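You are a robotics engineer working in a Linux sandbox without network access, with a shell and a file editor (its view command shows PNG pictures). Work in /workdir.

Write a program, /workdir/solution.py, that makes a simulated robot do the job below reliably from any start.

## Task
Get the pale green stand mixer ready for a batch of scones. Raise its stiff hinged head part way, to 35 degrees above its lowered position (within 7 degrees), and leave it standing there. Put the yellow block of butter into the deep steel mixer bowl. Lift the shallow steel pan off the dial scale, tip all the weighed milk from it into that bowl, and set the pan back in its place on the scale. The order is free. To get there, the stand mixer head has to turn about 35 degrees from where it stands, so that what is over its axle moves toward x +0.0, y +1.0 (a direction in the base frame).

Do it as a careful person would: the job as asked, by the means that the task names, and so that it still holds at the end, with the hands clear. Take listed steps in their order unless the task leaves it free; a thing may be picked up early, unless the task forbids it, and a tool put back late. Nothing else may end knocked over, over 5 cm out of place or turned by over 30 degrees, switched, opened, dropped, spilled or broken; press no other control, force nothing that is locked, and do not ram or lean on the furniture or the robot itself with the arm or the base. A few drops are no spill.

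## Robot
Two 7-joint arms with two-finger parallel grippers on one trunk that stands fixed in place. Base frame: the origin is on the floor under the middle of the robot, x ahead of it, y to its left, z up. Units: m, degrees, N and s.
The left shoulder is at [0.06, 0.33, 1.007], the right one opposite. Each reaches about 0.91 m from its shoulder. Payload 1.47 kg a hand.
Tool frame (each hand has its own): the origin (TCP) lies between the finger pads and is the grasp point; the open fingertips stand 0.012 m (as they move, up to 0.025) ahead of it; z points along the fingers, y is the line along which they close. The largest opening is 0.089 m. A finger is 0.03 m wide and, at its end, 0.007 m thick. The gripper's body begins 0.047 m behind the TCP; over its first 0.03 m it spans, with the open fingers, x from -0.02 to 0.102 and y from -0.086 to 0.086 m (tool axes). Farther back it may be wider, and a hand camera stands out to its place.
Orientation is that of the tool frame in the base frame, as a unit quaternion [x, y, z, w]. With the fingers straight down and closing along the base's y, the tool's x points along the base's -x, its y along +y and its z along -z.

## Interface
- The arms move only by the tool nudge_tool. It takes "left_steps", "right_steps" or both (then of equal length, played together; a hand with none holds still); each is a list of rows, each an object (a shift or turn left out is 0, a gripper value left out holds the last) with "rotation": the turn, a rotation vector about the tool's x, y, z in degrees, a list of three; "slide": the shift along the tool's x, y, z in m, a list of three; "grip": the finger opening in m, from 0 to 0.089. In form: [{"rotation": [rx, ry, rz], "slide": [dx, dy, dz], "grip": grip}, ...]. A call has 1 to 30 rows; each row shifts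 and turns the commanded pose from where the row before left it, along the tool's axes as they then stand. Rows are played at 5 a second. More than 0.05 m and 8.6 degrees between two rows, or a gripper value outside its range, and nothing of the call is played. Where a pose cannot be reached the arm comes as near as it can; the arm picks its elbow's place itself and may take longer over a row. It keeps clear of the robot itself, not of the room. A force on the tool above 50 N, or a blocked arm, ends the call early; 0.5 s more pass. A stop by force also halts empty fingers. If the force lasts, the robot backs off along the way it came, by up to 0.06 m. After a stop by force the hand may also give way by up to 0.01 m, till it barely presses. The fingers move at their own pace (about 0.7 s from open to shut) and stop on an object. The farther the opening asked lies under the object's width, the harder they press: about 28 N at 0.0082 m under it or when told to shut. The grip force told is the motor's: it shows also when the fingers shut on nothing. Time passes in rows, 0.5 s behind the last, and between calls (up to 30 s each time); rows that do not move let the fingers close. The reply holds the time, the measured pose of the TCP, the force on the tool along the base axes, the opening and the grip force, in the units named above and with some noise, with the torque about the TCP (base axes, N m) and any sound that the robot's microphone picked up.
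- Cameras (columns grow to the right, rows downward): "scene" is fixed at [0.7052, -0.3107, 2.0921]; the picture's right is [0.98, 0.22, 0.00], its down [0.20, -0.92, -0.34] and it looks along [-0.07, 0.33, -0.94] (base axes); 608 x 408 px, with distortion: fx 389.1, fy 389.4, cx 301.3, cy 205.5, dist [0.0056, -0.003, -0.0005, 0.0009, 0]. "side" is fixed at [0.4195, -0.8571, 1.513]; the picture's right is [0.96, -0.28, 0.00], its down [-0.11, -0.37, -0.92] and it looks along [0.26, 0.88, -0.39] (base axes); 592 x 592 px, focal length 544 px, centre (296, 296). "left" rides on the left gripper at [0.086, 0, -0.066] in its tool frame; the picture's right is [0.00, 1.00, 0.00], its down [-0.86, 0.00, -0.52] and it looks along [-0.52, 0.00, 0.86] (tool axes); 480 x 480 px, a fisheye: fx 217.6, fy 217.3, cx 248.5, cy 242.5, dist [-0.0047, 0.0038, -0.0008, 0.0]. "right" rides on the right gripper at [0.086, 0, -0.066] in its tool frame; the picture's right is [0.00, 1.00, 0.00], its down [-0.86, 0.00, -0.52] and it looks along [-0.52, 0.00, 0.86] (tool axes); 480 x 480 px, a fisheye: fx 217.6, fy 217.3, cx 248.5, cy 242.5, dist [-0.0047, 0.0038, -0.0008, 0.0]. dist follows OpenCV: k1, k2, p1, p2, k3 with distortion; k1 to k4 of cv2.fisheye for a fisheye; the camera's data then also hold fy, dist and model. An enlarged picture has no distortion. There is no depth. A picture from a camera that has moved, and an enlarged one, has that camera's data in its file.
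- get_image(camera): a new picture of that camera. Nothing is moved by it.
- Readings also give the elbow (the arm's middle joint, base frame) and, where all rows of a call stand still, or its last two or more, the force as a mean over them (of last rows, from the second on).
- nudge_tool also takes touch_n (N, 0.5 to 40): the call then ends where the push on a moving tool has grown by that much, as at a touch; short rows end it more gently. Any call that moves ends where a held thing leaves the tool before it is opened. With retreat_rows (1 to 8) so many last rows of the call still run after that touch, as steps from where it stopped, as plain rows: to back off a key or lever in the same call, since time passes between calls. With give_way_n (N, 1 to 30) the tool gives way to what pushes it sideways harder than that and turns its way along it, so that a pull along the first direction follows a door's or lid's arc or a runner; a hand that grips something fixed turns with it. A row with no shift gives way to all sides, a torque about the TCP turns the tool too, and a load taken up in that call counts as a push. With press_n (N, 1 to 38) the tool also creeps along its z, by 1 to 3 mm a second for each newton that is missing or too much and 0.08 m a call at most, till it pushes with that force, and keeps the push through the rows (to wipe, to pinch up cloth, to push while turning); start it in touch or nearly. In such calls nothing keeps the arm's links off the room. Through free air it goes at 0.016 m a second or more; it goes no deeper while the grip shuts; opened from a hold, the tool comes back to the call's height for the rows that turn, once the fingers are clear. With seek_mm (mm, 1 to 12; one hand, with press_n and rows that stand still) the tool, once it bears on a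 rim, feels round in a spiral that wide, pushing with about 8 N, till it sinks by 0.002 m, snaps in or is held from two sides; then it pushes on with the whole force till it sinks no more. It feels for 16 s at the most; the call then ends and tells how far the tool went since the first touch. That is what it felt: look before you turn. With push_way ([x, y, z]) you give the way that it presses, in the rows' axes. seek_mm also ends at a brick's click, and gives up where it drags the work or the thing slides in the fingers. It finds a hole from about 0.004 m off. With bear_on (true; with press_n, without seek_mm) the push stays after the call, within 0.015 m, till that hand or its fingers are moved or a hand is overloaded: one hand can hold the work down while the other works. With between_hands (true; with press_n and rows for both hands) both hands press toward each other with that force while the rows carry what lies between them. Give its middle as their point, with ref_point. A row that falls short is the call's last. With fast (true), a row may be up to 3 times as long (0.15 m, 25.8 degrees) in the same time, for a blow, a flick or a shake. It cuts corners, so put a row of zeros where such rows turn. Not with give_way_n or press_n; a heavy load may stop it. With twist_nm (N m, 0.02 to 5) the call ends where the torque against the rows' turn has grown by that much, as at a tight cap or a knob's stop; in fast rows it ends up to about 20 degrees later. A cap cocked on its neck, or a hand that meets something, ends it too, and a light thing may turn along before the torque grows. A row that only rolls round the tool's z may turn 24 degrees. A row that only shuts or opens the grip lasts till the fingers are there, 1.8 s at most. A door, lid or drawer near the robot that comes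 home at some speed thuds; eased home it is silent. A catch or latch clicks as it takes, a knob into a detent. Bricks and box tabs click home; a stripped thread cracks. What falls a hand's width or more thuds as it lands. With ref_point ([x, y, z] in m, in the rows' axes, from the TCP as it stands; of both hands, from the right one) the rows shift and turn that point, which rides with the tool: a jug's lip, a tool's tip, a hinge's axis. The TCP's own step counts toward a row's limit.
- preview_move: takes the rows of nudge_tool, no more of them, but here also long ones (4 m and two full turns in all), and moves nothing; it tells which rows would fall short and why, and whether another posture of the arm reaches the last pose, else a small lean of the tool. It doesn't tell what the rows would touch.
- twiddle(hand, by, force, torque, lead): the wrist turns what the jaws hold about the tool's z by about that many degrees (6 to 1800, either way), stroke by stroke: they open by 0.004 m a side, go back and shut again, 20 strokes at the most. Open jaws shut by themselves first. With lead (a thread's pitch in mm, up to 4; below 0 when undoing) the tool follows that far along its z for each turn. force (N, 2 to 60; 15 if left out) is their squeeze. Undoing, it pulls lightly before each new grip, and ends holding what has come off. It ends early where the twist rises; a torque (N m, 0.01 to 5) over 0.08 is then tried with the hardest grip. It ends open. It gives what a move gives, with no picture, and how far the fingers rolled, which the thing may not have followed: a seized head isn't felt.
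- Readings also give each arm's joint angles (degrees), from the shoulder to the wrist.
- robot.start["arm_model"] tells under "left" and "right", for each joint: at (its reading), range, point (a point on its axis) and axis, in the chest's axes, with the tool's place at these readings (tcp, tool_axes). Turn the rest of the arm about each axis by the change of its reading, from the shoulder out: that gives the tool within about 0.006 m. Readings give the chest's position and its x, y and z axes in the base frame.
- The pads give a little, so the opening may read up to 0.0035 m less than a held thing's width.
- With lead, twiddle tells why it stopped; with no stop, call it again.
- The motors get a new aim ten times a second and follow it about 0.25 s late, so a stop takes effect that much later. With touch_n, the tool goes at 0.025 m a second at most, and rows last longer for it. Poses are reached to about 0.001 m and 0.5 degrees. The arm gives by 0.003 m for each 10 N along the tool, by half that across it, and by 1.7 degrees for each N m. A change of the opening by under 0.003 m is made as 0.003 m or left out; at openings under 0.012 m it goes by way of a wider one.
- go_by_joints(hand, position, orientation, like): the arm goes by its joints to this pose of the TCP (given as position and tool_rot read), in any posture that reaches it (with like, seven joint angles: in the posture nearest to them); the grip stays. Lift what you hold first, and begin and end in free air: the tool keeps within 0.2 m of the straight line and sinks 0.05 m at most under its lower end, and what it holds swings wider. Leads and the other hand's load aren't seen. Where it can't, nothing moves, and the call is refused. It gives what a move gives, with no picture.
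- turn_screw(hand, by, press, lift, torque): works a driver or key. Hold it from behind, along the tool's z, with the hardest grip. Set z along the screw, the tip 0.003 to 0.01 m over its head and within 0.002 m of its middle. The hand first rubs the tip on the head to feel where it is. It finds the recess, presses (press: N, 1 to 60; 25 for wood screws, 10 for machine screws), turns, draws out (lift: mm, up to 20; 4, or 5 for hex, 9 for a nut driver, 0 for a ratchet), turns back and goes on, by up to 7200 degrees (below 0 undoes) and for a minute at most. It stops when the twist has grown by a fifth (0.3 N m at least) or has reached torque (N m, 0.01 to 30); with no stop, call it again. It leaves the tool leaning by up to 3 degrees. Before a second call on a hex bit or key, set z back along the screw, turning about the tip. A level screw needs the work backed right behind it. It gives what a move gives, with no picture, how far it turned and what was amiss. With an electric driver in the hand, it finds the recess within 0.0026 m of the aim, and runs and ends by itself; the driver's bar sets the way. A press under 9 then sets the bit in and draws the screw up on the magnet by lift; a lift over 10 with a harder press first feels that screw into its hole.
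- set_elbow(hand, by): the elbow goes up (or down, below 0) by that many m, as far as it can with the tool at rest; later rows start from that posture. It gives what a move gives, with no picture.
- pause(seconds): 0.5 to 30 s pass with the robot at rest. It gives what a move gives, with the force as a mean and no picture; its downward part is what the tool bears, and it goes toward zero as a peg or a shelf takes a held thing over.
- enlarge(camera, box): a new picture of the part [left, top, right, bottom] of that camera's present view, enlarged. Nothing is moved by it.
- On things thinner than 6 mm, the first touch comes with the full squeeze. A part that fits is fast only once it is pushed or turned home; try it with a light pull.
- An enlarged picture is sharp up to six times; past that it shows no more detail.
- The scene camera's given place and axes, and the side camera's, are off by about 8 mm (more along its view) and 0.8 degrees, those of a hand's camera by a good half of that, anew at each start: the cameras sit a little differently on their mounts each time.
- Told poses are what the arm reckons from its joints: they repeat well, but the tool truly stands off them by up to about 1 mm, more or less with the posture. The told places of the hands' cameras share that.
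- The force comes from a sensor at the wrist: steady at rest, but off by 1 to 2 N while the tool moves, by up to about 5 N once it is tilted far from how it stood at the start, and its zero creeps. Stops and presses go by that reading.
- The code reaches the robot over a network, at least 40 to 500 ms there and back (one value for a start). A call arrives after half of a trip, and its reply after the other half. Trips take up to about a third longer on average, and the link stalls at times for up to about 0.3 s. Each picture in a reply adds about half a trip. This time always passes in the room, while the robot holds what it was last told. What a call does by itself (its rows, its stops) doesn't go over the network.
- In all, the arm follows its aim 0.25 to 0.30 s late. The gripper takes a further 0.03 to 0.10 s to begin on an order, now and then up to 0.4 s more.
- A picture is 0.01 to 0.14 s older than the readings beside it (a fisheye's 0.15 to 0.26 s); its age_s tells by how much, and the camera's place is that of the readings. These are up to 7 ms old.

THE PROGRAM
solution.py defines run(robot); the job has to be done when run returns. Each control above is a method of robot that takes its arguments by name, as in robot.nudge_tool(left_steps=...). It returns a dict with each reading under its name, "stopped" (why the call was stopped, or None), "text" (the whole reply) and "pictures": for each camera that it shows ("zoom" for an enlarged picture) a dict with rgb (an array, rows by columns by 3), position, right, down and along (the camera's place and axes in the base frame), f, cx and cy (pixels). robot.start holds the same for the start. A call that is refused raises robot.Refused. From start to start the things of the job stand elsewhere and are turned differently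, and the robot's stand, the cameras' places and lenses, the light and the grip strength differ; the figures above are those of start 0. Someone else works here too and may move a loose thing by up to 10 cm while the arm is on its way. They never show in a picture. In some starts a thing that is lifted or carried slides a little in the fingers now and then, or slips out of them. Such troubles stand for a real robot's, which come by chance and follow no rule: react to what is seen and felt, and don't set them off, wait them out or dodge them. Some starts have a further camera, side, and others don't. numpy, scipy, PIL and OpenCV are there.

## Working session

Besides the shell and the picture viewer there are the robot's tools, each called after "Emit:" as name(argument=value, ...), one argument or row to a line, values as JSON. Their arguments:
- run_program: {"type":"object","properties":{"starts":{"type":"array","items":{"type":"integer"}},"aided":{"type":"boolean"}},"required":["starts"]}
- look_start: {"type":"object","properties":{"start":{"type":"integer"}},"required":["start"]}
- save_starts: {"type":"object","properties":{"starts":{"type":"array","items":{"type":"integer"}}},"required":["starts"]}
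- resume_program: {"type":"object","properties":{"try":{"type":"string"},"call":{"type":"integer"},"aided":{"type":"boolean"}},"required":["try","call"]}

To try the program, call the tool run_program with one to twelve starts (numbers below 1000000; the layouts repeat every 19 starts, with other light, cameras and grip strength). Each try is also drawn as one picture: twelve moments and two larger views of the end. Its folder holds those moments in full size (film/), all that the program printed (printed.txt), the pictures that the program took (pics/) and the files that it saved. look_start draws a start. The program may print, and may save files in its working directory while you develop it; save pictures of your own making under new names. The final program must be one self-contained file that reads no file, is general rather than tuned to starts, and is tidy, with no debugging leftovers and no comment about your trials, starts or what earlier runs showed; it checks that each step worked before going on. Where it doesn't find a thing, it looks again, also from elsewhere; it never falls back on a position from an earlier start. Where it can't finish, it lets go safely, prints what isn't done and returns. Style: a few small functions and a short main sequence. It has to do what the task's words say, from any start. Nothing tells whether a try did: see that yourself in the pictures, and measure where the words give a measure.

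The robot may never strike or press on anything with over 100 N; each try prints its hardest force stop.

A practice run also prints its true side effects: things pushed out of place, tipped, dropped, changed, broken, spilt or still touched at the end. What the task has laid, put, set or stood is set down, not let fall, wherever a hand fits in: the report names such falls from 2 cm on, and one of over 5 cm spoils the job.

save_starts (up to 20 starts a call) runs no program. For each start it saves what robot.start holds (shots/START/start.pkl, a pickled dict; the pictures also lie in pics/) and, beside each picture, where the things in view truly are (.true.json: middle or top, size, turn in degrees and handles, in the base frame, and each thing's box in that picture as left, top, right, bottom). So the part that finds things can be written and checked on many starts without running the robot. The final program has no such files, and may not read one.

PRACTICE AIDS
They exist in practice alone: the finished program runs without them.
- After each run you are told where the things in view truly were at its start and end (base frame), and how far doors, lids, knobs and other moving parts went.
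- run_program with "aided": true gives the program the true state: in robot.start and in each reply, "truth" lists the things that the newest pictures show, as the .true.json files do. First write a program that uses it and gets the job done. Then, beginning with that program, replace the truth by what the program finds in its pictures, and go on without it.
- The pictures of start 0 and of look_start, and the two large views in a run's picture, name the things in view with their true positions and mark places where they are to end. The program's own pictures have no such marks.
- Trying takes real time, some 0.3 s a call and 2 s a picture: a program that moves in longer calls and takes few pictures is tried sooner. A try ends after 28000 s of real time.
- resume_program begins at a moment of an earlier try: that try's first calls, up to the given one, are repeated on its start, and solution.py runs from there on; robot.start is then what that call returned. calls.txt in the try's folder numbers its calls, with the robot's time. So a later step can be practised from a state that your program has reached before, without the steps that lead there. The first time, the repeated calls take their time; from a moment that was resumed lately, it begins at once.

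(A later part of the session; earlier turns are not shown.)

View /workdir/v/b.png

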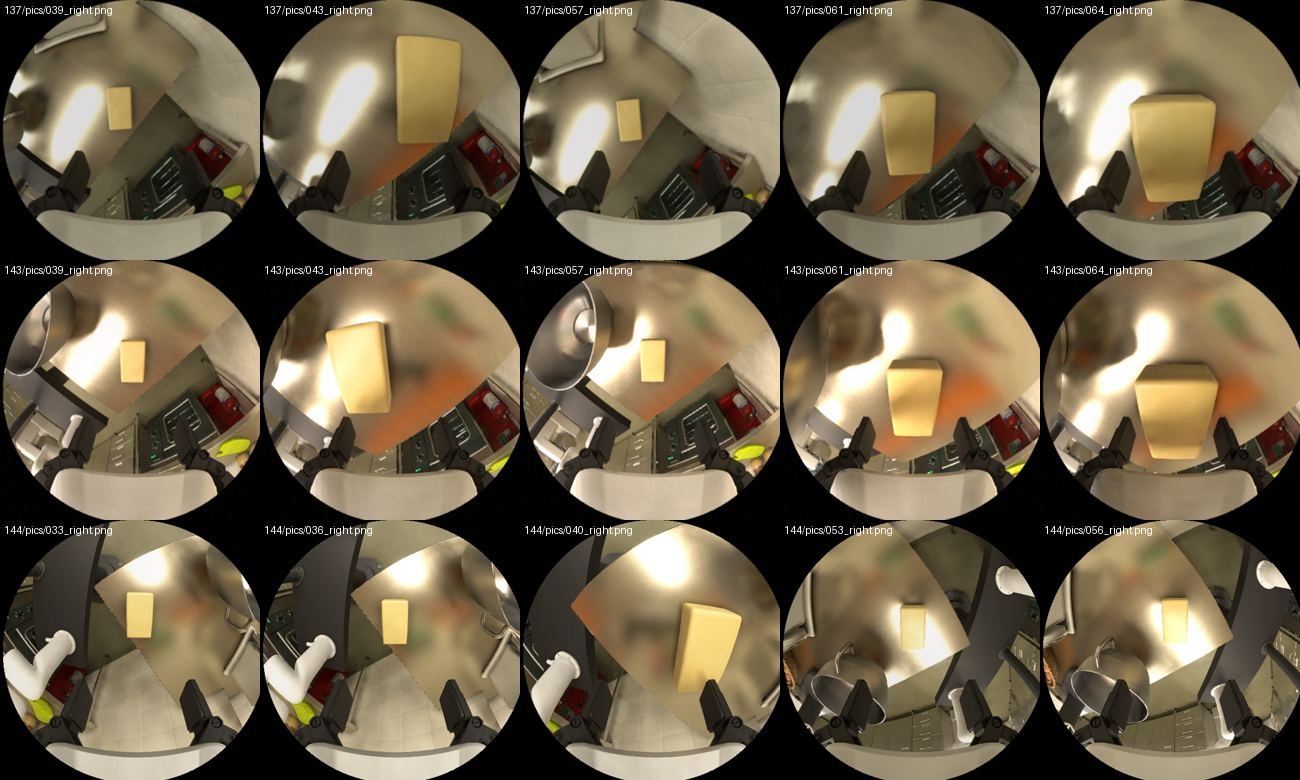

